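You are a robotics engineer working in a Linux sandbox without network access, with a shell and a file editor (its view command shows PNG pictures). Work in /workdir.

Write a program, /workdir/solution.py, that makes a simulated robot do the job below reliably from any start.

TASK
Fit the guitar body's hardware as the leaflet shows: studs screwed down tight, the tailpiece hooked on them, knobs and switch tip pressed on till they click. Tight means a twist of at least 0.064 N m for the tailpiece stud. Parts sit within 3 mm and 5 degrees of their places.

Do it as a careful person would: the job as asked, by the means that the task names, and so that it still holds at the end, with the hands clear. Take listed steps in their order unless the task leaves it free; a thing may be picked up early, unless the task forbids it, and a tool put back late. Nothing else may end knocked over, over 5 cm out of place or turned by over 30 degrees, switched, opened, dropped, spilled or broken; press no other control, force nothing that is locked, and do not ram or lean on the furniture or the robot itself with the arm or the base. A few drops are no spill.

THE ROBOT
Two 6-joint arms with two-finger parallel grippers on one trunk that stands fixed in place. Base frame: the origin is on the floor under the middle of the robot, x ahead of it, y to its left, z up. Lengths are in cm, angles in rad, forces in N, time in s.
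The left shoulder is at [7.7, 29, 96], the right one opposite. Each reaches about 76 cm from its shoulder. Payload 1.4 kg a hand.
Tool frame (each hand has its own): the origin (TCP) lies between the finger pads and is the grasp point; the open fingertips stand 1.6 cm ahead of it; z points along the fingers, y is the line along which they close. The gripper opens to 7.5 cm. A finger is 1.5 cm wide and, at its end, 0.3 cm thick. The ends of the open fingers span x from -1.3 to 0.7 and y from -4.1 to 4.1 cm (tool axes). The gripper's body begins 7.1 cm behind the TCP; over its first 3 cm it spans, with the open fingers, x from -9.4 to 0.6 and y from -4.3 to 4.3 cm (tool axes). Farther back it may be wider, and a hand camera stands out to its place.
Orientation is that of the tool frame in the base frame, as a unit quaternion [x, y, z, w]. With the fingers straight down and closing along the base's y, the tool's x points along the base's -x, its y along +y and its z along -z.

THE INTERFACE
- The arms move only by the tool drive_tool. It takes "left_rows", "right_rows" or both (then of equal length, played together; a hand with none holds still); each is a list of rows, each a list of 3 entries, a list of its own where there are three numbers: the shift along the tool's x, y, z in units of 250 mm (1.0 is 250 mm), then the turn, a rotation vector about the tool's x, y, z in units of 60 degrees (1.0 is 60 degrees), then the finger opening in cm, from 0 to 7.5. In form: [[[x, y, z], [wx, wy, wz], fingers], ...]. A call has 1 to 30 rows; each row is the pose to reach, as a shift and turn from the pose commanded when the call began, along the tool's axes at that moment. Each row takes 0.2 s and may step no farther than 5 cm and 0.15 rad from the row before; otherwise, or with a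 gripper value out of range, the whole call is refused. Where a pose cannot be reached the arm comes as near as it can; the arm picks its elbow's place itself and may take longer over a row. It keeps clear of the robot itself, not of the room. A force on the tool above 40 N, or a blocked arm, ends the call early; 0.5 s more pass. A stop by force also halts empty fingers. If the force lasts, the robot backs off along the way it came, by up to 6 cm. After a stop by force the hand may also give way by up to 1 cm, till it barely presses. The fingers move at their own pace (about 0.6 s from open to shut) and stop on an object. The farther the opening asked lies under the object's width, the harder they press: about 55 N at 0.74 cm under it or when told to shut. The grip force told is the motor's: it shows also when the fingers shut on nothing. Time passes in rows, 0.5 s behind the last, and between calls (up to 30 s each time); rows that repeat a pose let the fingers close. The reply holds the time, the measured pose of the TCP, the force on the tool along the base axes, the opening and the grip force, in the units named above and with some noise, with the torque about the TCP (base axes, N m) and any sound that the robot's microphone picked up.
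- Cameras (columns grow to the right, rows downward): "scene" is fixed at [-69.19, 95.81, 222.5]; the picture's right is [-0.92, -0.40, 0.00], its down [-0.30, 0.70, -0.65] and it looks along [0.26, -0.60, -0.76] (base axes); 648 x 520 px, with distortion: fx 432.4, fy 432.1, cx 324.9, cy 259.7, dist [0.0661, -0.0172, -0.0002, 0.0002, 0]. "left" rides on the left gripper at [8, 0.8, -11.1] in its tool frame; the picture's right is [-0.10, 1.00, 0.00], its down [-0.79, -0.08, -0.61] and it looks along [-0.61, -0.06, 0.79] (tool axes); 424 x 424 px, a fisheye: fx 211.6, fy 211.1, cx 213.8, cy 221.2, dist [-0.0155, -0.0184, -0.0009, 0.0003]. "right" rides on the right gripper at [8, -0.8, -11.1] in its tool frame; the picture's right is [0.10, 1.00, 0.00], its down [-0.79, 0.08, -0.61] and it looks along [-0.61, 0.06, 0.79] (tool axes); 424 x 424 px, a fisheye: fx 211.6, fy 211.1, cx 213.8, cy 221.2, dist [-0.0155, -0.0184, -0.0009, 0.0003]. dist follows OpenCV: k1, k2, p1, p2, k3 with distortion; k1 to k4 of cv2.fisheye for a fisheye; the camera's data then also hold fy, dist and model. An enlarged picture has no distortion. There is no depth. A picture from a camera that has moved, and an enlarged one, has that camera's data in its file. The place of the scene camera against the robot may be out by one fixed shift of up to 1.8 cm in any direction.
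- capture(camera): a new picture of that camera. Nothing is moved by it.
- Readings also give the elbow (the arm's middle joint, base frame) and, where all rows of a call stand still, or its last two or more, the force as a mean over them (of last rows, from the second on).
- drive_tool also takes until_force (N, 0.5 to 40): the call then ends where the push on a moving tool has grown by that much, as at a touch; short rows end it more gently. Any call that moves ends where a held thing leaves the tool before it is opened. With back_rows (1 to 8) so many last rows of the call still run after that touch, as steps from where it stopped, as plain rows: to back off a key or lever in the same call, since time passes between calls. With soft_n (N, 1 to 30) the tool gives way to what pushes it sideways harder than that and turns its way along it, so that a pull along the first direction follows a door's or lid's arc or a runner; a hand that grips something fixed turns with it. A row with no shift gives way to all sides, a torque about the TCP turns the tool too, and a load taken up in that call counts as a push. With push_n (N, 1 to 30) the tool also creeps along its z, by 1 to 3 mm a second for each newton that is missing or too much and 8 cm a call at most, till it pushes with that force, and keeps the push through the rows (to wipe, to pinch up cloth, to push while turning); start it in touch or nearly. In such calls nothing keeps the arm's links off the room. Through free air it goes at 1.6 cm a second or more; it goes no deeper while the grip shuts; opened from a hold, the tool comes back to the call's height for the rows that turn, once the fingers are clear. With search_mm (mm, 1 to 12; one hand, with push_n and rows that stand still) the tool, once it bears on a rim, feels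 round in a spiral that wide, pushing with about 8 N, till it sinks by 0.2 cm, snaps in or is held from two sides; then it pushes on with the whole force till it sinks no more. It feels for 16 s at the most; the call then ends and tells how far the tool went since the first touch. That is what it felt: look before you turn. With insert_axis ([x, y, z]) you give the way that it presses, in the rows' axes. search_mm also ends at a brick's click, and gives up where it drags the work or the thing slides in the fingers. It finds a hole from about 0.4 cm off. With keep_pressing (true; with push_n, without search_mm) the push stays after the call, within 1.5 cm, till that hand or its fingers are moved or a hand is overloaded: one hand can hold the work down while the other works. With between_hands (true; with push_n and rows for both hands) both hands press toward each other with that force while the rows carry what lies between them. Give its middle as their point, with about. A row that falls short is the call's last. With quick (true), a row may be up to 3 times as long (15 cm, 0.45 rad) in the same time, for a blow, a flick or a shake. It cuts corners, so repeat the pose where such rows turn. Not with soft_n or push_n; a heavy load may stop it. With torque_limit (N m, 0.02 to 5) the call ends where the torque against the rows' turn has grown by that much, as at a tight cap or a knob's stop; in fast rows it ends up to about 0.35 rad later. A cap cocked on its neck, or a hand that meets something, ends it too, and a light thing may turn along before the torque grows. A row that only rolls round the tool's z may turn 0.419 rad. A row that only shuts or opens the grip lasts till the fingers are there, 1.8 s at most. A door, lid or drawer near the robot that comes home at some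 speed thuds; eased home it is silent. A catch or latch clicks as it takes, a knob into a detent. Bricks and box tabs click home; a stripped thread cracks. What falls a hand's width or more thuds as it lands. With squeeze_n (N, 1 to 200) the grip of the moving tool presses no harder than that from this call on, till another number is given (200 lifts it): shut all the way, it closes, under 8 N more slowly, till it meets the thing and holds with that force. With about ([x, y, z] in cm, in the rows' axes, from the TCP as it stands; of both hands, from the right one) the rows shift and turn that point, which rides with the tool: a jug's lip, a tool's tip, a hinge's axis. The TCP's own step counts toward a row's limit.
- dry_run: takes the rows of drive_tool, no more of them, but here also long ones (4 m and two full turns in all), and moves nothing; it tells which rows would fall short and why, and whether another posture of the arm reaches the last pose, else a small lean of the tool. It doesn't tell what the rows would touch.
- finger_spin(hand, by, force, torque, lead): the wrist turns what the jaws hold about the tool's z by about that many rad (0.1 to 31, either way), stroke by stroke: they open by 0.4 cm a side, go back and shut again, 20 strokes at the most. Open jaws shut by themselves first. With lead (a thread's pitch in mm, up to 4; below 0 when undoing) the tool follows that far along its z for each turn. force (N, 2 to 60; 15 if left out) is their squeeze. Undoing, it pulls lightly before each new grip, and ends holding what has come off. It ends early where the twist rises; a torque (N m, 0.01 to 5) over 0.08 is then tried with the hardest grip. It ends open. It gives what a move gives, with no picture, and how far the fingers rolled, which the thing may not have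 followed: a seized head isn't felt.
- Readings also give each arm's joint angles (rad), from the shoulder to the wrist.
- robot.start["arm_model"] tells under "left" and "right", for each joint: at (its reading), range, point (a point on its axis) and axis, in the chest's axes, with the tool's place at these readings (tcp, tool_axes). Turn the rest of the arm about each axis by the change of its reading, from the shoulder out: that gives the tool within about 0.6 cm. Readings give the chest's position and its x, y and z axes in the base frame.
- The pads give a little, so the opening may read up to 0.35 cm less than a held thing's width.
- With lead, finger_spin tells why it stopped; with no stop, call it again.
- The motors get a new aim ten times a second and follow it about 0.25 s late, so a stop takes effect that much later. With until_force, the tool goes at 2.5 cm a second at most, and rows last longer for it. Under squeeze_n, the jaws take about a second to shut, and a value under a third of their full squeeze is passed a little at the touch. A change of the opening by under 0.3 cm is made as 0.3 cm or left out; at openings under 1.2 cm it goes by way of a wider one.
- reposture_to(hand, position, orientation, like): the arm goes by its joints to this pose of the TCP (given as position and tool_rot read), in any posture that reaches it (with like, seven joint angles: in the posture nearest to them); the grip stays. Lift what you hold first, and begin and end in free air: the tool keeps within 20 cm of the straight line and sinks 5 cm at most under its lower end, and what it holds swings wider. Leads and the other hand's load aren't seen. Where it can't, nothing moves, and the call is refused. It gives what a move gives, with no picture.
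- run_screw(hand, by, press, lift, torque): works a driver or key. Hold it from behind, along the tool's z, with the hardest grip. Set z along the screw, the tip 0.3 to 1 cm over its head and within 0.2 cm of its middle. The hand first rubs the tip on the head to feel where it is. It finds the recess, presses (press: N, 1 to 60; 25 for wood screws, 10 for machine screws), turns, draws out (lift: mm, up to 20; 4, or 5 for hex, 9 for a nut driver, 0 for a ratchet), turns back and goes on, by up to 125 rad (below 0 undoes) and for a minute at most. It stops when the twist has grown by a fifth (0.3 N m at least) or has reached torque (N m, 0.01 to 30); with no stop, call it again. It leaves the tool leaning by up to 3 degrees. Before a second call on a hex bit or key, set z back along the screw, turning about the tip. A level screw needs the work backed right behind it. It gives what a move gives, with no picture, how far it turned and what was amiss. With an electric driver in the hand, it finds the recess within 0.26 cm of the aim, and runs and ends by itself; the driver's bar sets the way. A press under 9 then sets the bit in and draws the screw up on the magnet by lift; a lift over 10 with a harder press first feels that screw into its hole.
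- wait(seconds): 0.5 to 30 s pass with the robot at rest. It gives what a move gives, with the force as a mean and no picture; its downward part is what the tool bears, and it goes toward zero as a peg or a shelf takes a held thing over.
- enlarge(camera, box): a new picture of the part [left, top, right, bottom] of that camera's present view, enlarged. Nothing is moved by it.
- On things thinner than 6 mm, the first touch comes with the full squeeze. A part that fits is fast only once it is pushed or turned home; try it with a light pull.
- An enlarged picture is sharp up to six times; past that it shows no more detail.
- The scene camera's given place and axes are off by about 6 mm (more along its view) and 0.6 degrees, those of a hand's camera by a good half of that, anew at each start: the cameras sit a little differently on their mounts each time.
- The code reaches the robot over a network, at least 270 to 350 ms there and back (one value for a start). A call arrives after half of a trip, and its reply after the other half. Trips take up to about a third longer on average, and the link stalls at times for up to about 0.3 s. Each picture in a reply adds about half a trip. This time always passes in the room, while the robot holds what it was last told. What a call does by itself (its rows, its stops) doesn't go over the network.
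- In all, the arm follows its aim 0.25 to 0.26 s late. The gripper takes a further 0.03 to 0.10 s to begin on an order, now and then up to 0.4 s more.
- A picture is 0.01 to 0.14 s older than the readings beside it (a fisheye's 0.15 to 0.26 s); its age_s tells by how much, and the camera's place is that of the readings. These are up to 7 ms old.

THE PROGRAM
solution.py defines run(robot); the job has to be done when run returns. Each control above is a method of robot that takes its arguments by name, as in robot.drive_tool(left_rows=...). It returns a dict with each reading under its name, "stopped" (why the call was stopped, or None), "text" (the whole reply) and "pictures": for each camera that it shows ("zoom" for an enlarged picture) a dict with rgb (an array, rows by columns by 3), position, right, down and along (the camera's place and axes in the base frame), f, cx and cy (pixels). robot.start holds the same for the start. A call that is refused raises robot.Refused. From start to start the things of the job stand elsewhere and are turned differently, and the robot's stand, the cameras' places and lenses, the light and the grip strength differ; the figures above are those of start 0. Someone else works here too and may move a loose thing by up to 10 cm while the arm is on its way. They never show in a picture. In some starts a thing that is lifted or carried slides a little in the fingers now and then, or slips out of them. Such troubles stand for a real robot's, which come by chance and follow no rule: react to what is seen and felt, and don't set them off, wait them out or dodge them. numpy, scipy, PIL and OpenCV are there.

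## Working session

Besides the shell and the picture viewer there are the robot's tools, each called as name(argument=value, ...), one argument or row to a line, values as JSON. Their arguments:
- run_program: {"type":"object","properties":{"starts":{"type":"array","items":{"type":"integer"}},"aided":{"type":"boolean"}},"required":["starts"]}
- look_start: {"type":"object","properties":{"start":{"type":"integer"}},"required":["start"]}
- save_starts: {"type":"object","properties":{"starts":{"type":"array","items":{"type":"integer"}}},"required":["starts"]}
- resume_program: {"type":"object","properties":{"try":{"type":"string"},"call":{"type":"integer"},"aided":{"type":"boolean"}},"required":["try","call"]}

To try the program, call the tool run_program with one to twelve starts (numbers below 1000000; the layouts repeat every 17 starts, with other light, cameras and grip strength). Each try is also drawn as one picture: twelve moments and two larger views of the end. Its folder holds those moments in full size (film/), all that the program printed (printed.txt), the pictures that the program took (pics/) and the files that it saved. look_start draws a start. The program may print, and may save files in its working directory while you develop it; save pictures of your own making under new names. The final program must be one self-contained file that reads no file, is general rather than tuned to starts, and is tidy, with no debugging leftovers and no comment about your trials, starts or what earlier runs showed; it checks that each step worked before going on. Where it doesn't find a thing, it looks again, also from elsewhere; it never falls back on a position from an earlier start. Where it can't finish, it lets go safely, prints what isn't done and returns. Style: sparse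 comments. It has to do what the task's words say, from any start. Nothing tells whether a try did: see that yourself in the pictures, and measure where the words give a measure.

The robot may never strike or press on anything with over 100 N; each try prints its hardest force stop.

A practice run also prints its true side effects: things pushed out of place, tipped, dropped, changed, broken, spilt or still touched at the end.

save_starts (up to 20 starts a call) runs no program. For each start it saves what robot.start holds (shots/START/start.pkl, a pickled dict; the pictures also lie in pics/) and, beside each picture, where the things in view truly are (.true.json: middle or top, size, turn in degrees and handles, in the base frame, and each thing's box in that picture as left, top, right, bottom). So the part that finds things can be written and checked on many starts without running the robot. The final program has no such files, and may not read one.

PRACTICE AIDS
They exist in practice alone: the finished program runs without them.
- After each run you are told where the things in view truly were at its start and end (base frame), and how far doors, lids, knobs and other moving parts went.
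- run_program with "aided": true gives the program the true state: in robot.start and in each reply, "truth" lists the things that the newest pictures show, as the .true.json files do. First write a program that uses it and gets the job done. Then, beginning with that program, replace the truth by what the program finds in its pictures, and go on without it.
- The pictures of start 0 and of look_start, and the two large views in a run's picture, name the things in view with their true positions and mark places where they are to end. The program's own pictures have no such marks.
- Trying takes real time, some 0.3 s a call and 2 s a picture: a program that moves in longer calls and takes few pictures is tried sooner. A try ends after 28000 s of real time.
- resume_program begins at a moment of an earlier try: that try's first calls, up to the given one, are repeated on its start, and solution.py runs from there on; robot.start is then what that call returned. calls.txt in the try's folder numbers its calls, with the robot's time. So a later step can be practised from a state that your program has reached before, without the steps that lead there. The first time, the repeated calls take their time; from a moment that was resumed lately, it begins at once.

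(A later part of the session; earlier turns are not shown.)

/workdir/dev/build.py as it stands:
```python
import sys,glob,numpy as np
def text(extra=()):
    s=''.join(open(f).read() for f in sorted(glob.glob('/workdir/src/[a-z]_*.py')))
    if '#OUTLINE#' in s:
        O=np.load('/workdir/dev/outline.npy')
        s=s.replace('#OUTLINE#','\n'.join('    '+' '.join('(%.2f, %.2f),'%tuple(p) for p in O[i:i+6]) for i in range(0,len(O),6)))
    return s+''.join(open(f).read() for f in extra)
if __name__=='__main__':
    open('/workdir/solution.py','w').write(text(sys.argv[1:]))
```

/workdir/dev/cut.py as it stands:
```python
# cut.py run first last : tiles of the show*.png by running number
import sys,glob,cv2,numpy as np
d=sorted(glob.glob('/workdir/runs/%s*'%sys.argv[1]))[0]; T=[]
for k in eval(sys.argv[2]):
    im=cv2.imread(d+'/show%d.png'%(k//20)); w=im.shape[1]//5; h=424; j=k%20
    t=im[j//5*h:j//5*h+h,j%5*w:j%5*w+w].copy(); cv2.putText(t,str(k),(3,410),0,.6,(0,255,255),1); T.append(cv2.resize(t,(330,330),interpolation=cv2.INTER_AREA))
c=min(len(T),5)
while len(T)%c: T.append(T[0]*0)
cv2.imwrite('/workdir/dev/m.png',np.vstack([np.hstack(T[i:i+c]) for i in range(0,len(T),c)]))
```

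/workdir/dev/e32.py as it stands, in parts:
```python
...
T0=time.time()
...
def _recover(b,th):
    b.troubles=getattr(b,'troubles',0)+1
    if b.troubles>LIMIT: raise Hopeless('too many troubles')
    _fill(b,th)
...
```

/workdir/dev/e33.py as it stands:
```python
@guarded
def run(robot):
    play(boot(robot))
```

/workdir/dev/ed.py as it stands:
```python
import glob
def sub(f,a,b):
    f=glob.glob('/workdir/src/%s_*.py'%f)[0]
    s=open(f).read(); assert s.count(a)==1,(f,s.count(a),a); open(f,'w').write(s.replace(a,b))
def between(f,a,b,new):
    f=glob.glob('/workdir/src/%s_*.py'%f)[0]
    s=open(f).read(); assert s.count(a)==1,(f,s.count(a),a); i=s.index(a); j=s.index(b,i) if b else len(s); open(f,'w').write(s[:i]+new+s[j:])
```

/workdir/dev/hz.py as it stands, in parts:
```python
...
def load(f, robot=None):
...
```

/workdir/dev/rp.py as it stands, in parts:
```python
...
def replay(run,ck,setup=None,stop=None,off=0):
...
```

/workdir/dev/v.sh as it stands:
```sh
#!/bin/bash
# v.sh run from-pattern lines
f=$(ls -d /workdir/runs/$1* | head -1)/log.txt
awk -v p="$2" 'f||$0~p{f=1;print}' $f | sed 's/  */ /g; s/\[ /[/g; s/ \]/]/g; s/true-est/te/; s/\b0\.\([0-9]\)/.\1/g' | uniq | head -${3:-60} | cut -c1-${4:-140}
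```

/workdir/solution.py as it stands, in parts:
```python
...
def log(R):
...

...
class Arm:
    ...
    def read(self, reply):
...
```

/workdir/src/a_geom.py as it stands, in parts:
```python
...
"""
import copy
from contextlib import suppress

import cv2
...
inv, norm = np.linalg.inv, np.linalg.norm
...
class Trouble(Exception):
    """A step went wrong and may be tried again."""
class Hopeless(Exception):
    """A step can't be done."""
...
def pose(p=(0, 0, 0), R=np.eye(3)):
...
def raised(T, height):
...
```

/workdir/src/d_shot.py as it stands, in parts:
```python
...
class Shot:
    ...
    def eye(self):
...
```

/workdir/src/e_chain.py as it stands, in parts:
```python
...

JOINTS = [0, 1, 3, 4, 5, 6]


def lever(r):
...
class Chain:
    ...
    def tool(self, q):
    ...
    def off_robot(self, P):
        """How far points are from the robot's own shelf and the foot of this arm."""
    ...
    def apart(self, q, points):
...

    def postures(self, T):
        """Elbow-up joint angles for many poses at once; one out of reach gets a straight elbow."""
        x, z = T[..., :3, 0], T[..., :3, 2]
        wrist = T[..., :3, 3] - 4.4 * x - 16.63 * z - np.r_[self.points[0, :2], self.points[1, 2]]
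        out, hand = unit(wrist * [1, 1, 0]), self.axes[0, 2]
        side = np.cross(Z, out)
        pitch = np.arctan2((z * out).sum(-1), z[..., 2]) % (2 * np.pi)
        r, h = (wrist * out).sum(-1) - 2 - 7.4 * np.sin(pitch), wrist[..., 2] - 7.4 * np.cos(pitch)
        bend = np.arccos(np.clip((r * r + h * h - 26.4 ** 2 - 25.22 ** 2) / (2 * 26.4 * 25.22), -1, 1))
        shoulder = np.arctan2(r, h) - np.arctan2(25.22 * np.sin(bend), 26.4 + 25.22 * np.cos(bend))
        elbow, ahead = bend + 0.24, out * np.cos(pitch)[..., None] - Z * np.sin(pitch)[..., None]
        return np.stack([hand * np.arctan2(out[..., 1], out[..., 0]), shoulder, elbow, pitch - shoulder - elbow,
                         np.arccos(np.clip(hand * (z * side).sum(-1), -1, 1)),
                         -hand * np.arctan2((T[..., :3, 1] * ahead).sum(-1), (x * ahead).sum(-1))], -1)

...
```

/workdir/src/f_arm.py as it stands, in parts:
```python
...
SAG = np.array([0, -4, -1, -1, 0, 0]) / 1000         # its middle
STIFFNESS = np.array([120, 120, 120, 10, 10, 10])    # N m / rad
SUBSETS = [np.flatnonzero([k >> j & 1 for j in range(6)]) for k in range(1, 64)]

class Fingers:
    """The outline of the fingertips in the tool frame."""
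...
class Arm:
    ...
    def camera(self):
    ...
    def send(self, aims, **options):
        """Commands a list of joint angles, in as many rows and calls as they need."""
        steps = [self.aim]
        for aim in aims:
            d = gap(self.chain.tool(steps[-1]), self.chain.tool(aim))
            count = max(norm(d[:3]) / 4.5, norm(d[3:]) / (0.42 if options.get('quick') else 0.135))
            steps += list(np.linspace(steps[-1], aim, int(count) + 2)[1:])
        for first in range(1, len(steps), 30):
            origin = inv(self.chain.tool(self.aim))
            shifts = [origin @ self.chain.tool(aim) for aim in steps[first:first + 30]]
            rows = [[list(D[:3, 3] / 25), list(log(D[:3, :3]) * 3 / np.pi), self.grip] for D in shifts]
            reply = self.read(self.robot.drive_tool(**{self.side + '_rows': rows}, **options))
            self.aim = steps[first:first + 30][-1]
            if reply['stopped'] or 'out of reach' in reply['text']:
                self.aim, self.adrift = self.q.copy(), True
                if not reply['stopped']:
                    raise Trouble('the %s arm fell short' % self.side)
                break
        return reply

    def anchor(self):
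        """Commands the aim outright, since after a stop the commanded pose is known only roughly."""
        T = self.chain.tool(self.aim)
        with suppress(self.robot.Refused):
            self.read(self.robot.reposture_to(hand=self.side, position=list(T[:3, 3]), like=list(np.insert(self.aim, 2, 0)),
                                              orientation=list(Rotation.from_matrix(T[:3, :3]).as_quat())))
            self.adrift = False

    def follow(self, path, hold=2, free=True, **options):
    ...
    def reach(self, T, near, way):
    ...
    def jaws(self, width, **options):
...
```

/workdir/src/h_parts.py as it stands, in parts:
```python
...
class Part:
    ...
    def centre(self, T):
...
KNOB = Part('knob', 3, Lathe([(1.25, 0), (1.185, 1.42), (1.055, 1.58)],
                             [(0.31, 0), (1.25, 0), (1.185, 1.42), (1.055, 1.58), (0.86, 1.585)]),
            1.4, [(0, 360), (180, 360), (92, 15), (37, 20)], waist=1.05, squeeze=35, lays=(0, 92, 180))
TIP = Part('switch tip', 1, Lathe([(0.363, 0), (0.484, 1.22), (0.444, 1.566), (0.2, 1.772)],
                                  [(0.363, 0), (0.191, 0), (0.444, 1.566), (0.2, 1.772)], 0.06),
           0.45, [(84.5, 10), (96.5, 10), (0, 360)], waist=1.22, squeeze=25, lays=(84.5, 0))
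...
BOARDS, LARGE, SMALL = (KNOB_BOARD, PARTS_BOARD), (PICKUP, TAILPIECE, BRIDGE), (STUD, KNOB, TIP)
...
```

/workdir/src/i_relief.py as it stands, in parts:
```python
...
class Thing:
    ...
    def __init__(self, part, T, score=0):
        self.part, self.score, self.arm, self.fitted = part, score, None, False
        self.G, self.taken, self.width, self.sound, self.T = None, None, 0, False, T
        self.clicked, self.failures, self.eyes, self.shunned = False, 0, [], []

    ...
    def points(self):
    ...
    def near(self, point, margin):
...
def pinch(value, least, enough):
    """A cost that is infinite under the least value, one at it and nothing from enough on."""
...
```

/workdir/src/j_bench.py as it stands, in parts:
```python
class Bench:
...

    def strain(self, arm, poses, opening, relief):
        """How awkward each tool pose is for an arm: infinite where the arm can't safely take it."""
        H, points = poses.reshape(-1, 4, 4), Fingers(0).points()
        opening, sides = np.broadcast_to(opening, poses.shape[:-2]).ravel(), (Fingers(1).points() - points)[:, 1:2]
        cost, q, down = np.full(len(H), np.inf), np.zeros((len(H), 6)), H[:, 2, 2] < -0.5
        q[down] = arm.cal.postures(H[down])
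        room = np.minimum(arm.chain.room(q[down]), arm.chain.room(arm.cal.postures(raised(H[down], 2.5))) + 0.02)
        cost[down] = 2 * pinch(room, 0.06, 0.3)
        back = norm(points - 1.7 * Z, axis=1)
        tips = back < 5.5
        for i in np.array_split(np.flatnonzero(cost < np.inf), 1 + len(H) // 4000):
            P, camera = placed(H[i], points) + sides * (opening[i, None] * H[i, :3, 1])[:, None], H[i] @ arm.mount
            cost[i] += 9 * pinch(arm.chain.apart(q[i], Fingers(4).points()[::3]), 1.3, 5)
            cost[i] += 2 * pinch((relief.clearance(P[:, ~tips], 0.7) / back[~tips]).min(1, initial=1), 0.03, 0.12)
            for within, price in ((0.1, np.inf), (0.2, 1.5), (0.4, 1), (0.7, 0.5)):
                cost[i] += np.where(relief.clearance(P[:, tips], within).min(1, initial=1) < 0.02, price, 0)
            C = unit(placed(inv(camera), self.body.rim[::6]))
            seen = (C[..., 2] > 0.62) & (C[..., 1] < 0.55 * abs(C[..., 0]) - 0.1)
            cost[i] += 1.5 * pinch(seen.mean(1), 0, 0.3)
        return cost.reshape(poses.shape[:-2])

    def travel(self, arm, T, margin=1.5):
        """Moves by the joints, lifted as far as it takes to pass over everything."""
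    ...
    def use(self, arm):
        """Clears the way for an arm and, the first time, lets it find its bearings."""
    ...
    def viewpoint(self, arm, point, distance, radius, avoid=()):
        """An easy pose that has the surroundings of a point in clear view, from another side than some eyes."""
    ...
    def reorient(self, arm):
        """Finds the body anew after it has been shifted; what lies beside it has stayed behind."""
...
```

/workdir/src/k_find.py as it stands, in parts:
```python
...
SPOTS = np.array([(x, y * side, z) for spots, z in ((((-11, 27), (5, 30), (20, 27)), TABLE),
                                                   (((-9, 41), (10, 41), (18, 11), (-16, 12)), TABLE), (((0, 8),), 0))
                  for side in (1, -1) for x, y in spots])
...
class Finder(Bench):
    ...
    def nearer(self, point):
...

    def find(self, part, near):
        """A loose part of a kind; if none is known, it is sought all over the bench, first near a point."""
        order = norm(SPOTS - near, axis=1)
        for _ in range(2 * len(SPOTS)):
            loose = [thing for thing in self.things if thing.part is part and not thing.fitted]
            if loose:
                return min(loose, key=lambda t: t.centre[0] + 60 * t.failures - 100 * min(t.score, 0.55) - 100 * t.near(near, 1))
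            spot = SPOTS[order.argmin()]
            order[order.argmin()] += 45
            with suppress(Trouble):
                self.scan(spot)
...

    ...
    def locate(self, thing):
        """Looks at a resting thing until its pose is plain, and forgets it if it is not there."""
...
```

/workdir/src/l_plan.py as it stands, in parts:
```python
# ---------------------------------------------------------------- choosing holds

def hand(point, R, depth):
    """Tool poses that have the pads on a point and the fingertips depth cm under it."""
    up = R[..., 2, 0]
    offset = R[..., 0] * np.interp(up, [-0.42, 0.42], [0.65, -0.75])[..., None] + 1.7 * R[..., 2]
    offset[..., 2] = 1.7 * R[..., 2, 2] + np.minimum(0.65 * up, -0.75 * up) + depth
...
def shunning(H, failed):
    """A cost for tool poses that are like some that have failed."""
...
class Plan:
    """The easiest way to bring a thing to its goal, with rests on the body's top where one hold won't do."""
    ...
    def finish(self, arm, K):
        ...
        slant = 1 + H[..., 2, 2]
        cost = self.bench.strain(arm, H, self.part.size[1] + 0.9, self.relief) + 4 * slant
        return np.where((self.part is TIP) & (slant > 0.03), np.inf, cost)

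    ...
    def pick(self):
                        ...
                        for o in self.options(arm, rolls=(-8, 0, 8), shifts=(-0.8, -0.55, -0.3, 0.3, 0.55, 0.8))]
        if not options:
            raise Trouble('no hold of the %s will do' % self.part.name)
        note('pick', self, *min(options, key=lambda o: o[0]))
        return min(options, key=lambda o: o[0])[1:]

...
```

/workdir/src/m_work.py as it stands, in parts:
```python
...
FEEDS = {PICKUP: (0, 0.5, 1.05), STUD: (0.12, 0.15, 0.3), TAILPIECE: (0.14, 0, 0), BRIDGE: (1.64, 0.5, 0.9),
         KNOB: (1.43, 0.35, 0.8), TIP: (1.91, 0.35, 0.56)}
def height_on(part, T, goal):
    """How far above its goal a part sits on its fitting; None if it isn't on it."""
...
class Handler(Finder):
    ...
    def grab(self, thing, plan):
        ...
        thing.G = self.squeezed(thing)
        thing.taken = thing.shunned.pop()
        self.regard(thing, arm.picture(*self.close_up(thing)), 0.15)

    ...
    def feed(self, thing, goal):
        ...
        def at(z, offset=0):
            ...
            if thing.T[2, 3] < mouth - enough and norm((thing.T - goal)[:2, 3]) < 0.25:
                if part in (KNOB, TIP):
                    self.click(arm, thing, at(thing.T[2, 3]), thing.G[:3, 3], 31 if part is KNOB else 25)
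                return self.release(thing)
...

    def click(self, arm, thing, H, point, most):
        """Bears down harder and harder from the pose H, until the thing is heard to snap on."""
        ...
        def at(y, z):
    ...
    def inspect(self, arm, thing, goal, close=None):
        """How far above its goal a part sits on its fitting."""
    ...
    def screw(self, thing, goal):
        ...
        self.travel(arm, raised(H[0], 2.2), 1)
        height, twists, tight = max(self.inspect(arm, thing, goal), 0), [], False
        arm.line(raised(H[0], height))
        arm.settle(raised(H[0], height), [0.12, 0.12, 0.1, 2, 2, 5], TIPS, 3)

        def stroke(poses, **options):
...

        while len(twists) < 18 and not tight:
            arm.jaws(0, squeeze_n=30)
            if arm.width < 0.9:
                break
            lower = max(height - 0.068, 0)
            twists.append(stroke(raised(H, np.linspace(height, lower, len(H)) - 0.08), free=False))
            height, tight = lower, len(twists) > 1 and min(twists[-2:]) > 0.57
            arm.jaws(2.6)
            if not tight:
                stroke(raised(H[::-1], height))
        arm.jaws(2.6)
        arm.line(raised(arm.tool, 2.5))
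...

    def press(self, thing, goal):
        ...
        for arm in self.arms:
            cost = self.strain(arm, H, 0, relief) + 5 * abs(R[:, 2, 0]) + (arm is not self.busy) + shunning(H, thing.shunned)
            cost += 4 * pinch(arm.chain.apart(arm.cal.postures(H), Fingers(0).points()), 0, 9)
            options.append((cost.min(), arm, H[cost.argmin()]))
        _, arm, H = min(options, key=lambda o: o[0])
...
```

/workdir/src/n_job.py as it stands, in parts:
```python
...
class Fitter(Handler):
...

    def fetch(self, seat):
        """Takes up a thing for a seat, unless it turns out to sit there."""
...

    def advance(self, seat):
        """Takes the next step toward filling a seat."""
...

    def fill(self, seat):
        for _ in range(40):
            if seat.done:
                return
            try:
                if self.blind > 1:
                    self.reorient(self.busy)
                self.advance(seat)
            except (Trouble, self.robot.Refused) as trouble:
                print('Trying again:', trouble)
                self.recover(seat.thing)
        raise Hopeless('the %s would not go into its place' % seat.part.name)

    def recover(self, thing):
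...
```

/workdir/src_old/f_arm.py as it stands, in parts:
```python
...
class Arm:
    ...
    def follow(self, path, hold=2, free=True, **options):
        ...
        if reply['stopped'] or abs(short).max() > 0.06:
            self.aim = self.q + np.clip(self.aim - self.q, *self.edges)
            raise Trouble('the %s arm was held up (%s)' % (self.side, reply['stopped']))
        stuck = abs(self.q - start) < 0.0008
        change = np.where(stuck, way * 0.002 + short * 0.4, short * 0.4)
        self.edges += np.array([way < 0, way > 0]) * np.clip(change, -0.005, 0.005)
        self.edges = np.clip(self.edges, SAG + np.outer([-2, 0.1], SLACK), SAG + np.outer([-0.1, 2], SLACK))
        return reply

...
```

```bash
cd /workdir/dev; cat > t60.py <<'EOF'
from rp import *
def setup(G,b):
    Arm=G['Arm']; old=Arm.send
    def send(s,aims,**o):
        n=b.robot.n
        if n>=785:
            F=G['Fingers']; P=G['placed'](s.chain.tool(aims[-1]),F(s.width).points()); d=s.chain.off_robot(P); k=d.argmin()
            print('@',n+1,'apart aim %.2f'%d.min(),np.round(F(s.width).points()[k],1),np.round(P[k],1),'q %.2f'%s.chain.apart(s.q,F(s.width).points()),np.round(s.chain.tool(aims[-1])[:3,3],1),np.round(s.chain.tool(s.q)[:3,3],1),np.round(aims[-1],2))
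        return old(s,aims,**o)
    Arm.send=send
G,b=replay('046',7,setup,stop=797)
EOF
python3 t60.py 2>&1 | tail -22 | cut -c1-220; python3 cut.py 046 "[70,71,72,73,74,75,76,77,78,79]"; grep -n "locate\|hover\|regard\|inspect" ../runs/046_start64/log.txt | awk '{print NR-1, $2,$3,$4,$NF}' | sed -n 68,82p
```

```text
  regard 0.74 w2.27 [-0.    0.   -0.    0.01 -0.1   0.01] true-est [ 0.03 -0.15  0.03] y110 t1 #760
  regard 0.80 w2.27 [-0.   -0.01 -0.    0.3  -0.03 -0.15] true-est [ 0.07 -0.24 -0.02] y110 t0 #765
   feed 1.33 [-0.01  0.    0.64  0.37  0.4  -0.  ] z 1.27 [-1. -4.  0.] #776
   feed 1.10 [-0.01  0.06  0.56  0.57  0.42  0.  ] z 1.19 [-2. -4.  1.] #779
   feed 0.86 [-0.08  0.06  0.29  0.43  0.29 -0.  ] z 0.92 [-2. -4.  1.] #782
   feed 0.63 [-0.03  0.05  0.03  0.49  0.18  0.  ] z 0.66 [-4. -9. -0.] #784
@ 786 apart aim 4.92 [-3.9  2.1 -2. ] [20.1 22.6 85.6] q 4.84 [22.8 20.8 82. ] [22.7 20.7 81.8] [ 1.21  0.94  1.11  0.71  1.27 -0.6 ]
   feed -3.00 [-0.27  0.14 -0.03  0.45  0.23 -0.  ] z 0.60 [1. 3. 0.] #786
  regard 0.78 w2.27 [ 0.    0.   -0.   -0.02 -0.07  0.01] true-est [ 0.08 -0.26 -0.  ] y114 t0 #788
@ 789 apart aim 3.38 [-3.8  4.5 -7.1] [18.  17.8 86.6] q 4.82 [22.  17.9 78.3] [22.7 20.8 81.9] [ 1.21  0.99  1.14  0.77  1.3  -0.6 ]
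   press 7 [-0.09 -0.04 -0.29] [-1. -2.  5.] 
@ 790 apart aim 1.86 [-7.5  4.5 -7.1] [16.7 20.2 85.7] q 4.70 [21.5 16.2 76.3] [22.6 20.7 81.6] [ 1.21  1.02  1.16  0.79  1.31 -0.61]
   press 13 [-0.17 -0.04 -0.39] [ 1.  4. 11.] 
@ 791 apart aim 0.70 [-8.8  4.5 -7.1] [16.  20.3 84.1] q 4.59 [21.  14.5 74.7] [22.5 20.7 81.5] [ 1.21  1.05  1.17  0.81  1.33 -0.61]
   #791 right hand out of reach, approached as far as the arm can: row 2 (row 2: the arm would meet the robot's body; short by 0.5 cm and 0.017 rad)
@ 792 apart aim 4.60 [-3.9  2.1 -2. ] [19.8 22.5 85.2] q 4.54 [22.5 20.7 81.7] [22.5 20.6 81.4] [ 1.21  0.94  1.11  0.71  1.28 -0.6 ]
@ 793 apart aim 4.60 [-3.9  2.1 -2. ] [19.8 22.5 85.2] q 4.55 [22.5 20.7 81.7] [22.5 20.6 81.4] [ 1.21  0.94  1.11  0.71  1.28 -0.6 ]
@ 794 apart aim 4.33 [-2.5  2.3 -0.6] [19.5 21.2 85.4] q 3.92 [22.2 19.9 83.7] [22.5 20.  80.7] [ 1.21  0.92  1.06  0.82  1.28 -0.6 ]
   #794 right hand out of reach, approached as far as the arm can: row 1 (row 1: the arm would meet the robot's body; short by 0.4 cm and 0.017 rad)
Trying again: the right arm fell short
@ 796 apart aim 16.56 [0.6 1.9 1.7] [ 23.8 -48.2  96.5] q 4.03 [ 24.5 -50.1  98.2] [22.5 20.1 80.9] [-0.71  0.13  1.68  1.34  1.58 -0.72]
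@ 798 apart aim 7.83 [  8.5  -2.5 -10.8] [18.1 16.5 91.8] q 16.28 [27.8 15.9 81.8] [24.7 50.  97.7] [0.51 0.22 2.26 0.55 1.54 0.26]
67 regard 0.54 w2.24 #663
68 regard 0.57 w2.24 #667
69 regard 0.56 w2.24 #674
70 regard 0.58 w2.24 #689
71 regard 0.62 w2.24 #694
72 regard 0.66 w2.24 #710
73 regard 0.55 w2.24 #715
74 regard 0.63 w2.24 #733
75 inspect 0.68 [ t1419
76 locate knob 0.64 #746
77 hover 0.76 shown 0.08]
78 regard 0.73 w2.27 #757
79 regard 0.74 w2.27 #760
80 regard 0.80 w2.27 #765
81 regard 0.78 w2.27 #788
```

```bash
cd /workdir/dev; grep -h "out of reach" ../runs/*/log.txt ../runs/*/printed.txt 2>/dev/null | sed 's/#[0-9]*//' | cut -c1-260 | sort | uniq | head -20; python3 - <<'EOF'
from rp import *
G={'__name__':'sol'}; d='/workdir/runs/046_start64'
exec(compile(open(d+'/solution.py').read(),'sol','exec'),G)
st,L=G['load'](d+'/log.pkl')
for n in range(788,797):
    name,k,r=L[n]; print(n+1,name,len(k.get('right_rows',[])),r.get('t'),r.get('stopped'),r.get('right_position'),r.get('right_force'))
print(L[790][2].keys()); print(L[790][2]['text'][:400])
EOF
```

```text
    left hand out of reach, approached as far as the arm can: row 22 (row 22: the arm would meet the robot's body; short by 0.3 cm and 0.122 rad)
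    raise Trouble('a pose is out of reach')
    right hand out of reach, approached as far as the arm can: row 1 (row 1: the arm would meet the robot'
    right hand out of reach, approached as far as the arm can: row 1 (row 1: the arm would meet the robot's body; short by 0.4 cm and 0.017 rad)
    right hand out of reach, approached as far as the arm can: row 16 (row 16: the arm would meet the robot's body; short by 0.4 cm and 0.0 rad)
    right hand out of reach, approached as far as the arm can: row 2 (row 2: the arm would meet the robot'
    right hand out of reach, approached as far as the arm can: row 2 (row 2: the arm would meet the robot's body; short by 0.5 cm and 0.017 rad)
    right hand out of reach, approached as far as the arm can: row 2 (row 2: the arm would meet the robot's body; short by 0.7 cm and 0.017 rad)
    right hand out of reach, approached as far as the arm can: row 2 (row 2: the arm would meet the robot's body; short by 0.8 cm and 0.017 rad)
    right hand out of reach, approached as far as the arm can: row 2 (row 2: the arm would meet the robot's body; short by 0.9 cm and 0.017 rad)
    right hand out of reach, approached as far as the arm can: row 2 (row 2: the arm would meet the robot's body; short by 1.6 cm and 0.017 rad)
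    right hand out of reach, approached as far as the arm can: row 8 (row 8: the arm would meet the other arm; short by 3.0 cm and 0.052 rad)
<run_path>.Trouble: a pose is out of reach
789 drive_tool 5 1509.6 None [22.63, 20.71, 81.62] [-1.2, -2.4, 5.1]
790 drive_tool 5 1511.5 None [22.54, 20.7, 81.52] [1.1, 3.9, 11.4]
791 drive_tool 5 1512.8 None [22.48, 20.57, 81.45] [-1.1, -2.6, 12.0]
792 drive_tool 4 1514.5 None [22.5, 20.57, 81.46] [-0.3, -1.6, 11.1]
793 drive_tool 3 1516.4 None [22.46, 19.96, 80.66] [-0.3, -0.9, 11.8]
794 drive_tool 6 1517.5 None [22.44, 19.91, 80.65] [-2.1, -2.6, 10.3]
795 reposture_to 0 1518.6 None [22.52, 20.15, 80.93] [-0.6, -1.7, 2.3]
796 drive_tool 30 1525.7 None [32.77, -46.19, 96.53] [4.0, -2.0, 2.4]
797 drive_tool 6 1527.9 None [24.87, -50.08, 98.19] [1.8, -0.3, 0.9]
dict_keys(['stopped', 'text', 't', 'left_position', 'left_tool_rot', 'left_force', 'left_torque', 'left_gripper_width', 'left_grip_force', 'left_joint angles', 'left_elbow', 'right_position', 'right_tool_rot', 'right_force', 'right_torque', 'right_gripper_width', 'right_grip_force', 'right_joint angles', 'right_elbow', 'right hand out of reach, approached as far as the arm can', "right joints allow a turn about the tool's z of", 'chest position', 'chest axes', 'truth', 'pictures'])
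t: 1512.8
left_position: [24.76, 50.21, 97.99]
left_tool_rot: [-0.004, 1.0, 0.001, -0.004]
left_force: [0.5, -0.1, 0.4]
left_torque: [-0.01, -0.06, -0.03]
left_gripper_width: 3.15
left_grip_force: 0.1
left_joint angles: [-0.716, 0.14, 0.0, 1.677, 1.33, 1.576, -0.707]
left_elbow: [10.31, 33.71, 122.1]
right_position: [22.48, 20.57, 81.45]
right_tool_rot: [0.782, -0.578, -0.191, -0.129]
right_force:
```

```bash
cd /workdir/dev; cat > /tmp/p.py <<'EOF'
from ed import *
sub('a',"import copy\n","import copy\nimport re\n")
sub('f',"""            self.aim = steps[first:first + 30][-1]
            if reply['stopped'] or 'out of reach' in reply['text']:
                self.aim, self.adrift = self.q.copy(), True
                if not reply['stopped']:
                    raise Trouble('the %s arm fell short' % self.side)
                break
""","""            self.aim, short = steps[first:first + 30][-1], re.search(r'out of reach.*?row (\\d+)', reply['text'])
            if reply['stopped']:
                self.aim, self.adrift = self.q.copy(), True
                break
            if short:
                self.aim, self.adrift = steps[first + int(short[1]) - 1], True
                raise Trouble('the %s arm fell short' % self.side)
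""")
sub('f',"""        T = self.chain.tool(self.aim)
        with suppress(self.robot.Refused):
            self.read(self.robot.reposture_to(hand=self.side, position=list(T[:3, 3]), like=list(np.insert(self.aim, 2, 0)),
                                              orientation=list(Rotation.from_matrix(T[:3, :3]).as_quat())))
            self.adrift = False
""","""        aim = self.q + np.clip(self.aim - self.q, *self.edges)
        T = self.chain.tool(aim)
        with suppress(self.robot.Refused):
            self.read(self.robot.reposture_to(hand=self.side, position=list(T[:3, 3]), like=list(np.insert(aim, 2, 0)),
                                              orientation=list(Rotation.from_matrix(T[:3, :3]).as_quat())))
            self.aim, self.adrift = aim, False
""")
sub('f',"STIFFNESS = np.array([120, 120, 120, 10, 10, 10])    # N m / rad\n","")
sub('e',"JOINTS = [0, 1, 3, 4, 5, 6]\n","JOINTS = [0, 1, 3, 4, 5, 6]\nSTIFFNESS = np.array([120, 120, 120, 10, 10, 10])    # N m / rad\n")
sub('e',"""    def postures(self, T):
        \"\"\"Elbow-up""","""    def bearing(self, q, load):
        \"\"\"About the aim that makes the tool bear down with a load.\"\"\"
        rise = self.tool(q[..., None, :] + 0.01 * np.eye(6))[..., 2, 3] - self.tool(q)[..., None, 2, 3]
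        return q - 1.25 * load * rise / STIFFNESS

    def postures(self, T):
        \"\"\"Elbow-up""")
sub('j',"def strain(self, arm, poses, opening, relief):","def strain(self, arm, poses, opening, relief, load=0):")
sub('j',"""            cost[i] += 2 * pinch((relief""","""            if load:
                cost[i] += 5 * pinch(arm.chain.apart(arm.chain.bearing(q[i], load), Fingers(4).points()[::3]), 0, 3)
            cost[i] += 2 * pinch((relief""")
sub('l',"cost = self.bench.strain(arm, H, self.part.size[1] + 0.9, self.relief) + 4 * slant","cost = self.bench.strain(arm, H, self.part.size[1] + 0.9, self.relief, CLICKS.get(self.part, 0)) + 4 * slant")
sub('l',"choosing holds\n\n","choosing holds\n\nCLICKS = {KNOB: 31, TIP: 25}    # the hardest push (N) to snap a part on\n\n\n")
sub('m',"""                if part in (KNOB, TIP):
                    self.click(arm, thing, at(thing.T[2, 3]), thing.G[:3, 3], 31 if part is KNOB else 25)""","""                if part in CLICKS:
                    self.click(arm, thing, at(thing.T[2, 3]), thing.G[:3, 3], CLICKS[part])""")
sub('m',"""            cost = self.strain(arm, H, 0, relief) + 5 * abs(R[:, 2, 0]) + (arm is not self.busy) + shunning(H, thing.shunned)
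            cost += 4 * pinch(arm.chain.apart(arm.cal.postures(H), Fingers(0).points()), 0, 9)
""","""            cost = self.strain(arm, H, 0, relief, 37) + 5 * abs(R[:, 2, 0]) + (arm is not self.busy) + shunning(H, thing.shunned)
""")
between('n',"    def fetch(self, seat):","    def advance",'''    def sits(self, thing, goal):
        """Whether a thing is on its fitting, by a look from one side or another."""
        for _ in range(2):
            arm = self.nearer(goal[:3, 3])
            self.use(arm)
            self.travel(arm, self.viewpoint(arm, thing.part.centre(goal), 13 + 0.6 * thing.part.shape.span, 1, thing.eyes[-2:]))
            thing.eyes.append(arm.camera[:3, 3])
            with suppress(Trouble):
                self.inspect(arm, thing, goal)
                return True
        return False

    def fetch(self, seat):
        """Takes up a thing for a seat, unless the last one turns out to sit there."""
        last = thing = seat.thing
        if not (last in self.things and last.near(seat.goal[:3, 3], 2)):
            thing = seat.thing = self.find(seat.part, last.centre if last else self.busy.tool[:3, 3])
        if thing.near(seat.goal[:3, 3], 1) and self.sits(thing, seat.goal):
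            return
        self.locate(thing)
        thing.fitted = height_on(seat.part, thing.T, seat.goal) is not None
        if not thing.fitted:
            if thing is not last or not seat.plan:
                mouth, _, depth = FEEDS[seat.part]
                seat.plan = Plan(self, thing, pose(np.r_[seat.goal[:2, 3], mouth - depth]))
            seat.fast = thing.clicked = False
            self.grab(thing, seat.plan)

''')
EOF
PYTHONPATH=. python3 /tmp/p.py; cat pl.py
```

```text
from zm import *
import time
START=pickle.load(open('/workdir/shots/0/start.pkl','rb'))
HEAD=pickle.load(open('head.pkl','rb'))
class FR: start=START
def world(k,cls=Finder):
    b=cls(FR()); b.things=boards(k)
    for A in b.arms: A.cal.restart(pose(-DB[k][0]))
    for n,c,yaw,tilt,*_ in truths(k):
        if n not in PARTS or 'board' in n: continue
        p=PARTS[n]
        if p.round: R=turn(Z,HEAD[k].get(tuple(c),0))@turn(Y,84.5 if n=='switch tip' else tilt)
        else: R=turn(Z,yaw+90)
        T=p.resting(R,np.r_[c[:2],0]); z=c[2]-p.centre(T)[2]
        z=min((TABLE,MAT,-3.37,RAILS),key=lambda v:abs(v-z)); b.things.append(Thing(p,raised(T,z)))
    return b
GOALS=[(PICKUP,np.r_[c,-1.2]) for c in CAVITIES]+[(STUD,np.r_[c,-.18]) for c in BUSHINGS]+[(TAILPIECE,[0,8.9,.13]),(BRIDGE,[0,4.216,.7])]+[(KNOB,np.r_[c,.55]) for c in POTS]+[(TIP,np.r_[SWITCH,1.])]
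if os.environ.get("TIP"): GOALS=GOALS[-1:]
def desc(H): return 'y%d t%d r%d'%(heading(np.cross(H[:3,1],Z)),np.degrees(np.arctan2(H[2,0],-H[2,2])),np.degrees(np.arcsin(H[2,1])))
if __name__=='__main__':
  LINE=[];COST=[]
  NOTES['pick']=lambda s,cost,arm,K,o,r: (LINE.append('[%s %.1f %s o%.1f %s]'%(arm.side[0],cost,desc(s.thing.T@K),o,'s'*int(r))),COST.append((cost,r)))
  for k in map(int,sys.argv[1:]):
    b=world(k); ST=[]
    for part,g in GOALS:
        t0=time.time(); th=[t for t in b.things if t.part is part and not t.fitted][0]; P=Plan(b,th,pose(g)); LINE[:]=['%-6s (%.0f,%.0f)'%(part.name[-6:],*th.centre[:2])]; COST[:]=[]
        try:
            for _ in range(5):
                arm,K,o,th.sound=P.pick(); b.busy=arm; T=th.T; th.arm=arm; th.G=inv(K)
                T,final=P.place(); th.arm=None; th.T=T
                LINE.append('->%s %s'%('G' if final else '(%.0f,%.0f)'%tuple(th.centre[:2]),desc(T@K)))
                if final: break
        except Trouble as e: LINE.append('!!! %s'%e); COST.append((99,0)); th.arm=None
        th.T=pose(g); th.fitted=True
        if part is STUD: th.T=raised(th.T,-.74)
        ST.append(len(COST)); (max(c for c,r in COST)>float(os.environ.get('MIN',0)) or COST[0][1]>2.5) and print(' '.join(LINE))
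    print('== layout',k,''.join(map(str,ST)))
```

```bash
cd /workdir/dev; cat > /tmp/p.py <<'EOF'
from ed import *
sub('n',"""        for _ in range(40):
            if seat.done:
                return
            try:
                if self.blind > 1:
                    self.reorient(self.busy)
                self.advance(seat)
            except (Trouble, self.robot.Refused) as trouble:
                print('Trying again:', trouble)
                self.recover(seat.thing)
        raise Hopeless('the %s would not go into its place' % seat.part.name)
""","""        patience = 45
        while not seat.done:
            patience -= 1
            if patience < 0:
                raise Hopeless('the %s would not go into its place' % seat.part.name)
            try:
                if self.blind > 1:
                    self.reorient(self.busy)
                self.advance(seat)
            except (Trouble, self.robot.Refused) as trouble:
                print('Trying again:', trouble)
                patience -= 2
                self.recover(seat.thing)
""")
s=open('e32.py').read()
s=s.replace("if b.troubles>LIMIT:","if b.troubles>LIMIT or time.time()-T0>2100:").replace("LIMIT=9","LIMIT=7")
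open('e32.py','w').write(s)
EOF
PYTHONPATH=. python3 /tmp/p.py; (time python3 pl.py 13 1 | grep -v "pickup\|stud\|bridge\|lpiece") 2>&1 | cut -c1-200 & (python3 pl.py 8 3 | grep -v "pickup\|stud\|bridge\|lpiece" | cut -c1-200) ; wait
```

```text
knob   (-4,-35) [r 1.0 y14 t0 r0 o4.3 s] ->G y14 t0 r0
knob   (-9,-41) [r 1.1 y14 t-29 r0 o4.3 s] ->G y149 t-29 r0
knob   (2,-33) [r 0.7 y-14 t-3 r0 o4.3 s] ->G y60 t-3 r0
ch tip (-12,-38) [r 12.6 y-97 t-3 r0 o2.5 ] ->(7,4) y90 t0 r0 [r 3.4 y0 t-41 r0 o2.7 s] ->(7,-10) y-100 t42 r0 [r 0.0 y83 t-3 r0 o2.7 s] ->G y15 t-3 r0
== layout 8 1121111113
knob   (15,-39) [r 1.1 y29 t-26 r0 o4.3 s] ->G y149 t-26 r0
knob   (16,-33) [r 1.2 y29 t-29 r0 o4.3 s] ->G y165 t-29 r0
knob   (17,-22) [r 0.6 y29 t-14 r0 o4.3 s] ->G y89 t-14 r0
ch tip (2,-37) [r 5.3 y35 t36 r0 o2.7 s] ->(7,-4) y100 t-48 r0 [r 0.0 y130 t-3 r0 o2.7 s] ->G y30 t-2 r0
== layout 3 1122111112
knob   (1,-37) [r 1.2 y45 t-18 r0 o4.3 s] ->G y89 t-18 r0
knob   (-16,-32) [r 8.3 y0 t33 r0 o4.3 s] ->(-7,-3) y80 t-55 r0 [l 2.3 y-100 t-50 r0 o4.3 s] ->G y75 t40 r0
knob   (18,-38) [r 2.6 y59 t-39 r0 o4.3 s] ->G y105 t-39 r0
ch tip (-10,-40) [r 7.6 y89 t-39 r0 o2.7 s] ->(7,-10) y-60 t45 r0 [r 0.0 y-59 t-3 r0 o2.7 s] ->G y15 t-3 r0
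== layout 13 1112111212
knob   (-14,-28) [r 2.1 y0 t18 r0 o4.3 s] ->G y0 t18 r0
knob   (-4,-34) [r 2.5 y-58 t5 r0 o4.3 s] ->G y150 t-34 r0
knob   (7,-27) [r 0.3 y-14 t-6 r0 o4.3 s] ->G y90 t-6 r0
ch tip (6,-21) [r 9.4 y-65 t14 r0 o3.6 ] ->(7,-4) y108 t0 r0 [r 3.3 y19 t-45 r0 o2.7 s] ->(7,-4) y-60 t39 r0 [r 0.0 y-15 t-3 r0 o2.7 s] ->G y15 t-3 r0
== layout 1 2122111113

real	0m32.021s
user	0m28.186s
sys	0m2.382s
```

```bash
cd /workdir; python3 dev/build.py dev/hz.py dev/e32.py dev/e33.py; python3 -c "
G={'__name__':'x'}; exec(open('solution.py').read(),G); print('ok')"
```

```text
ok
```

run_program(
  starts=[65],
  aided=true,
)

```text
start 65: the program ran to its end; ended at 1145 s after 569 calls; force stops 0; side effects: none; picture: runs/047_start65/film.png
truly, at the start (base frame, cm): soapbar pickup middle [54.0, -40.8, 75.1], turned 111.0 degrees; soapbar pickup middle [52.7, -31.8, 75.1], turned -56.0 degrees; tailpiece middle [51.5, 24.1, 77.0], turned -90.0 degrees; bridge middle [51.5, 29.5, 76.9], turned -90.0 degrees; tailpiece stud middle [26.4, 32.0, 74.6], turned 119.0 degrees; tailpiece stud middle [43.5, 19.5, 74.6], turned 142.0 degrees; control knob middle [32.5, -42.4, 74.8], turned 25.0 degrees; control knob middle [35.2, -31.2, 75.8], turned -93.0 degrees; control knob middle [62.3, -29.2, 74.8], turned -158.0 degrees; switch tip middle [28.0, -33.4, 74.4], turned -116.0 degrees; guitar body middle [44.5, -2.0, 77.3], turned -90.0 degrees; bass ukulele neck middle [34.0, -69.5, 75.4], turned -90.0 degrees; knob board middle [38.2, -30.1, 74.8], turned -79.0 degrees; parts board middle [45.0, 27.0, 75.1], turned -90.0 degrees
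truly, at the end (base frame, cm): soapbar pickup middle [44.5, -2.4, 78.3], turned 90.0 degrees; soapbar pickup middle [44.5, -11.2, 78.3], turned -90.0 degrees; tailpiece middle [44.5, 6.9, 79.1], turned -90.0 degrees; bridge middle [51.5, 29.5, 76.9], turned -90.0 degrees; tailpiece stud middle [40.4, 6.8, 78.6], turned 69.0 degrees; control knob middle [32.5, -42.4, 74.8], turned 25.0 degrees; control knob middle [35.2, -31.2, 75.8], turned -93.0 degrees; control knob middle [62.3, -29.2, 74.8], turned -158.0 degrees; switch tip middle [28.0, -33.4, 74.4], turned -116.0 degrees; purple power lead middle [33.7, 52.5, 74.3]; purple power plug middle [43.5, 48.5, 74.6], turned -90.0 degrees; bass ukulele neck middle [34.0, -69.5, 75.4], turned -90.0 degrees; purple power plug middle [43.5, 56.5, 74.6], turned -90.0 degrees; orange patch plug middle [43.6, 63.5, 74.7], turned -90.0 degrees; knob board middle [38.2, -30.1, 74.8], turned -79.0 degrees; parts board middle [45.0, 27.0, 75.1], turned -90.0 degrees
Trying again: no hold of the bridge will do
Trying again: no hold of the bridge will do
Trying again: no hold of the bridge will do
Trying again: no hold of the bridge will do
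Trying again: no hold of the bridge will do
Trying again: no hold of the bridge will do
Trying again: no hold of the bridge will do
Trying again: no hold of the bridge will do
HOPELESS too many troubles
undone ['bridge', 'knob', 'knob', 'knob', 'switch tip'] real 927
```

```bash
cd /workdir; dev/v.sh 047 "" 150 150 | grep -v "feed\|regard"
```

```text
 sight l .65 n=531 [1.71 .62 -.18 -.96 1.99 -2.05]
 fingers l .83 [-.4 .01 .04 -.02 .06 -.06]
 sight l .74 n=330 [-.24 .14 .08 .25 .14 0.]
 lead stud .67 [-18.3 34.1 -3.8]
 lead stud .82 [-1.1 21.6 -3.8]
 lead pickup .32 [6.9 33.9 -1.7]
 lead tailpiece .58 [6.9 26.1 -1.5]
 lead bridge .74 [7. 31.6 -1.6]
 lead stud .65 [13. 34.5 -3.8]
 lead switch tip .31 [4.7 29.7 -2.4]
 lead pickup .48 [9.4 34. -1.6]
 lead stud .31 [5.6 30.9 -2.2]
 sight r .61 n=563 [2.47 1.58 -1.22 -.56 3.84 -.2]
 sight r .31 n=427 [-.11 .51 -.15 .51 -.66 .43]
 fingers r .81 [.08 .09 -.58 .15 -.2 .05]
 sight r .63 n=313 [.07 .37 -0. .13 1.29 .19]
 sight r .60 n=401 [.17 .19 .06 .48 .13 .41]
 sight r .72 n=250 [-.11 -.17 .38 .03 .06 -.15]
 sight r .87 n=54 [.38 .14 .16 .32 -.19 .16]
 lead pickup .42 [-22.5 -39. -3.3]
 lead knob .71 [-9.4 -29.3 -2.6]
 lead switch tip .60 [-16.6 -31.5 -3.9]
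 lead pickup .85 [8.4 -29.9 -3.3]
 lead pickup .61 [9.7 -39. -3.2]
 lead knob .69 [18. -27.3 -3.6]
 lead knob .64 [-12. -40.5 -3.6]
survey [('parts board', .69), ('stud', .67), ('stud', .82), ('tailpiece', .58), ('bridge', .74), ('stud', .65), ('pickup', .48), ('knob board', .85), 
checkpoint s0 call 73 t 134.1
== seat 0 pickup real 125
 locate pickup .68 [8.33 -29.8 -3.27] ax h34 t1.1 te [-.13 -.05 -.03] y-56 t0 #76
 pick r .8 y34 t-21 r0 o5.4 s
 hover .57 shown 1.00 [.02 .05 -0. .65 .04 -.39]
 down [-.04 -.01 -0. -.18 -.03 -.35]
 inspect .87 [-.07 .02 .1 .2 -.21 -.14] te [.07 -.04 -.12] y-90 t0 #120 t211
checkpoint s1 call 120 t 211.8
== seat 1 pickup real 179
 locate pickup .75 [9.71 -38.74 -3.36] ax h20 t0.9 te [-.21 -.11 .06] y111 t0 #123
 pick r .3 y20 t-18 r0 o5.4 s
 hover .57 shown 1.00 [-.02 -.08 .1 .12 .11 .03]
 down [-.08 .03 -.02 .08 -.42 .22]
 inspect .87 [-.03 -.05 .11 .22 -.36 .01] te [.03 -.1 -.13] y90 t0 #169 t289
checkpoint s2 call 169 t 289.3
== seat 2 stud real 242
 locate stud .75 [-18.15 34. -3.79] ax h-61 t90.9 te [.05 -.05 -.01] y119 t90 #173
 pick l 5.6 y-61 t3 r0 o3.1 s
 sight l .00 n=0 [0. 0. 0. 0. 0. 0.]
 hover .68 shown 1.00 [.04 .06 .01 -.05 -.03 .67]
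 down [.02 0. -.02 .15 -.06 -.15]
 lay [.11 7.04 .66] ax h-140 t90.0 y-140 t1 r0
 locate stud .72 [.01 7.51 .64] ax h-139 t90.8 te [-.01 -.06 -.04] y130 t90 #195
 pick l 1.5 y40 t-51 r0 o3.1 s
 hover .67 shown 1.00 [.02 .01 .03 -.58 .68 .16]
 down [.05 -.04 -.01 -.22 -.03 .25]
 inspect .78 [-.01 -.01 .81 .19 -.01 -0.] te [-0. -.07 -.1] y124 t0 #231 t405
17/.05 17/.05 12/.04 17/.07 19/.09 21/.07 19/.04 17/.09 17/.06 19/.09 17/.07 23/.14 #285 stopped in row 11 (left hand): the held thing left the tool; 
0/-.08 #289 stopped in row 12 (left hand): the held thing left the tool; the commanded pose is now the measured one
0/-.01 inspect .73 [-.01 .05 .07 -.4 -.14 -.01] te [-0. -.13 -.06] y124 t0 #294 t574
checkpoint s3 call 294 t 574.3
== seat 3 stud real 476
 locate stud .72 [-1.01 21.52 -3.77] ax h-37 t91.2 te [.01 -.07 -.03] y142 t90 #298
 pick l 10.9 y-82 t-38 r0 o3.4 
 hover .69 shown .39 [.07 .01 -0. -.77 -1. -.68]
 down [-.04 -0. -.02 .06 .08 .04]
 lay [.06 10.47 .69] ax h-120 t90.6 y-119 t-42 r0
 locate stud .63 [-.34 10.5 .64] ax h-74 t90.3 te [-.06 -.05 .06] y-164 t90 #322
 pick l 4.0 y-74 t-9 r0 o3.1 s
 hover .73 shown 1.00 [-.02 -.02 .04 -.02 -0. -.16]
 down [-.03 .01 -0. -.29 -.55 -.04]
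 lay [-6.94 6.97 .69] ax h-139 t90.0 y-139 t-10 r0
 locate stud .69 [-7.02 7.03 .68] ax h-139 t90.1 te [.02 -.08 .02] y130 t90 #347
 pick l 1.5 y40 t-50 r0 o3.1 s
 hover .70 shown 1.00 [.06 -.01 -.02 -.91 1.11 -1.51]
 down [.05 -.07 .1 -.19 -.28 -.03]
 inspect .81 [-.01 -.01 .81 -.05 -.12 -0.] te [.02 -.06 -.1] y68 t0 #391 t746
17/.10 19/.12 16/.05 17/.04 17/.08 16/.08 16/.08 14/.06 17/.07 16/.03 17/.09 21/.05 33/.27 33/.24 37/.27 23/.17 28/.20 28/.20 inspect .75 [-.03 -.04 .
 inspect .75 [-.02 -.04 .09 -.36 -.07 .02] te [.03 -.04 -.08] y69 t0 #473 t964
26/.20 36/.22 #486 stopped in row 10 (left hand): the held thing left the tool; the commanded pose is now the measured one
0/-.04 inspect .74 [.03 .03 .09 -.33 -.14 -.02] te [-.02 -.11 -.08] y69 t0 #491 t1004
checkpoint s4 call 491 t 1004.3
== seat 4 tailpiece real 799
 locate tailpiece .63 [6.99 26.12 -1.38] ax h0 t1.4 te [.01 -.07 -.02] y-90 t0 #495
 pick l .5 y0 t-21 r0 o3.5 s
 hover .58 shown 1.00 [.01 .03 .02 .02 -.24 -.07]
 down [-.15 .08 -.07 -.14 -.28 .12]
 inspect .60 [-.01 .02 -.06 -.32 -.83 -.09] te [.02 -.09 -.06] y-90 t0 #544 t1087
checkpoint s5 call 544 t 1087.8
== seat 5 bridge real 872
 locate bridge .75 [7. 31.48 -1.53] ax h0 t1.9 te [0. -.03 .03] y-90 t0 #547
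Trying again: no hold of the bridge will do
 locate bridge .59 [7. 31.66 -1.47] ax h-1 t1.5 te [0. -.21 -.03] y-90 t0 #550
Trying again: no hold of the bridge will do
 locate bridge .75 [7. 31.57 -1.53] ax h0 t4.2 te [-0. -.12 .03] y-90 t0 #553
Trying again: no hold of the bridge will do
 locate bridge .71 [7.01 31.51 -1.5] ax h0 t1.8 te [-.01 -.06 -0.] y-90 t0 #556
Trying again: no hold of the bridge will do
 locate bridge .60 [7.01 31.67 -1.46] ax h-1 t1.7 te [-.01 -.22 -.04] y-90 t0 #559
Trying again: no hold of the bridge will do
 locate bridge .76 [7.01 31.55 -1.57] ax h0 t4.5 te [-.01 -.1 .07] y-90 t0 #562
Trying again: no hold of the bridge will do
```

```bash
cd /workdir/dev; cat > /tmp/p.py <<'EOF'
from ed import *
sub('k',"""    def find(self, part, near):
        \"\"\"A loose part of a kind; if none is known, it is sought all over the bench, first near a point.\"\"\"
        order = norm(SPOTS - near, axis=1)
""","""    def prune(self):
        \"\"\"Drops sightings that are clearly poorer than as many others of their kind as the job has.\"\"\"
        self.things = [thing for thing in self.things
                       if sum(t.part is thing.part and t.score > thing.score + 0.1 for t in self.things) < thing.part.count]

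    def doubt(self, thing):
        \"\"\"Drops the least certain sighting that hems a thing in; if it is a real part, it is sought again later.\"\"\"
        near = [t for t in self.things if t is not thing and t.part not in BOARDS and t.score < 1 and t.near(thing.centre, 6)]
        if near:
            self.things.remove(min(near, key=lambda t: t.score))

    def find(self, part, near):
        \"\"\"A loose part of a kind; if none is known, it is sought all over the bench, first near a point.\"\"\"
        self.prune()
        order = norm(SPOTS - near, axis=1)
""")
sub('l',"""        if not options:
            raise Trouble""","""        if not options:
            self.bench.doubt(self.thing)
            raise Trouble""")
sub('m',"""        thing.taken = thing.shunned.pop()
""","""        thing.taken, thing.score = thing.shunned.pop(), 1.5
""")
sub('m',"""        height, twists, tight = max(self.inspect(arm, thing, goal), 0), [], False
""","""        height, twists, tight = max(self.inspect(arm, thing, goal), 0), thing.twists, False
""")
sub('m',"""        while len(twists) < 18 and not tight:
            arm.jaws(0, squeeze_n=30)
            if arm.width < 0.9:
                break
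""","""        for _ in range(18):
            arm.jaws(0, squeeze_n=30)
            if arm.width < 0.9:
                break
""")
sub('m',"""            height, tight = lower, len(twists) > 1 and min(twists[-2:]) > 0.57
            arm.jaws(2.6)
            if not tight:
                stroke(raised(H[::-1], height))
""","""            height, tight = lower, len(twists) > 1 and min(twists[-2:]) > np.clip(min(twists) + 0.26, 0.42, 0.57)
            if tight:
                break
            arm.jaws(2.6)
            stroke(raised(H[::-1], height))
""")
sub('i',"self.clicked, self.failures, self.eyes, self.shunned = False, 0, [], []","self.clicked, self.failures, self.eyes, self.shunned, self.twists = False, 0, [], [], []")
EOF
PYTHONPATH=. python3 /tmp/p.py; ls ../runs/047_start65/pics | sed -n 1,30p | tr '\n' ' '; grep -h "^[0-9]*/[-0-9.]* " ../runs/04*/log.txt | sed 's/ *#[0-9]* stopped.*/ STOP/; s/inspect.*//' | cut -c1-200
```

```text
000_left.json 000_left.png 000_right.json 000_right.png 000_scene.json 000_scene.png 005_left.json 005_left.png 007_left.json 007_left.png 008_zoom.json 008_zoom.png 009_zoom.json 009_zoom.png 012_left.json 012_left.png 015_left.json 015_left.png 017_left.json 017_left.png 020_left.json 020_left.png 022_left.json 022_left.png 023_zoom.json 023_zoom.png 025_zoom.json 025_zoom.png 026_zoom.json 026_zoom.png 18/0.13 18/0.05 16/0.09 13/0.10 16/0.10 18/0.06 15/0.06 18/0.10 15/0.06 20/0.07 18/0.10 STOP
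0/-0.07 STOP
0/-0.07   
16/0.05 13/0.02 20/0.08 16/0.06 13/0.05 16/0.05 13/0.08 20/0.04 16/0.07 16/0.06 15/0.08 STOP
0/-0.03 STOP
0/-0.05   
20/0.08 17/0.07 23/0.03 19/0.05 17/0.06 17/0.08 18/0.07 22/0.06 17/0.04 15/0.04 18/0.05 STOP
0/-0.05 STOP
0/-0.09   
24/0.09 18/0.07 18/0.08 20/0.10 20/0.05 18/0.11 22/0.12 20/0.07 20/0.08 20/0.07 20/0.07 27/0.21 STOP
0/-0.06 STOP
0/-0.12   
22/0.07 26/0.10 20/0.07 22/0.03 19/0.05 16/0.05 21/0.05 19/0.07 21/0.08 19/0.04 25/0.03 STOP
0/-0.07 STOP
0/-0.07   
21/0.03 22/0.06 24/0.06 15/0.07 10/0.05 20/0.08 17/0.10 15/0.11 20/0.07 20/0.09 20/0.07 45/0.25 STOP
0/-0.08   
19/0.04 17/0.07 17/0.07 14/0.08 19/0.03 17/0.07 19/0.10 16/0.08 19/0.06 16/0.05 14/0.04 26/0.18 STOP
0/-0.04 STOP
0/-0.13   
18/0.04 13/0.06 14/0.07 23/0.05 18/0.10 20/0.09 20/0.04 21/0.05 21/0.04 16/0.05 20/0.03 STOP
0/0.00 STOP
0/-0.06   
17/0.05 17/0.05 12/0.04 17/0.07 19/0.09 21/0.07 19/0.04 17/0.09 17/0.06 19/0.09 17/0.07 23/0.14 STOP
0/-0.08 STOP
0/-0.01   
17/0.10 19/0.12 16/0.05 17/0.04 17/0.08 16/0.08 16/0.08 14/0.06 17/0.07 16/0.03 17/0.09 21/0.05 33/0.27 33/0.24 37/0.27 23/0.17 28/0.20 28/0.20   
26/0.20 36/0.22 STOP
0/-0.04   
```

```bash
cd /workdir; python3 dev/build.py dev/hz.py dev/e32.py dev/e33.py; python3 -c "
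G={'__name__':'x'}; exec(open('solution.py').read(),G); print('ok')"
```

```text
ok
```

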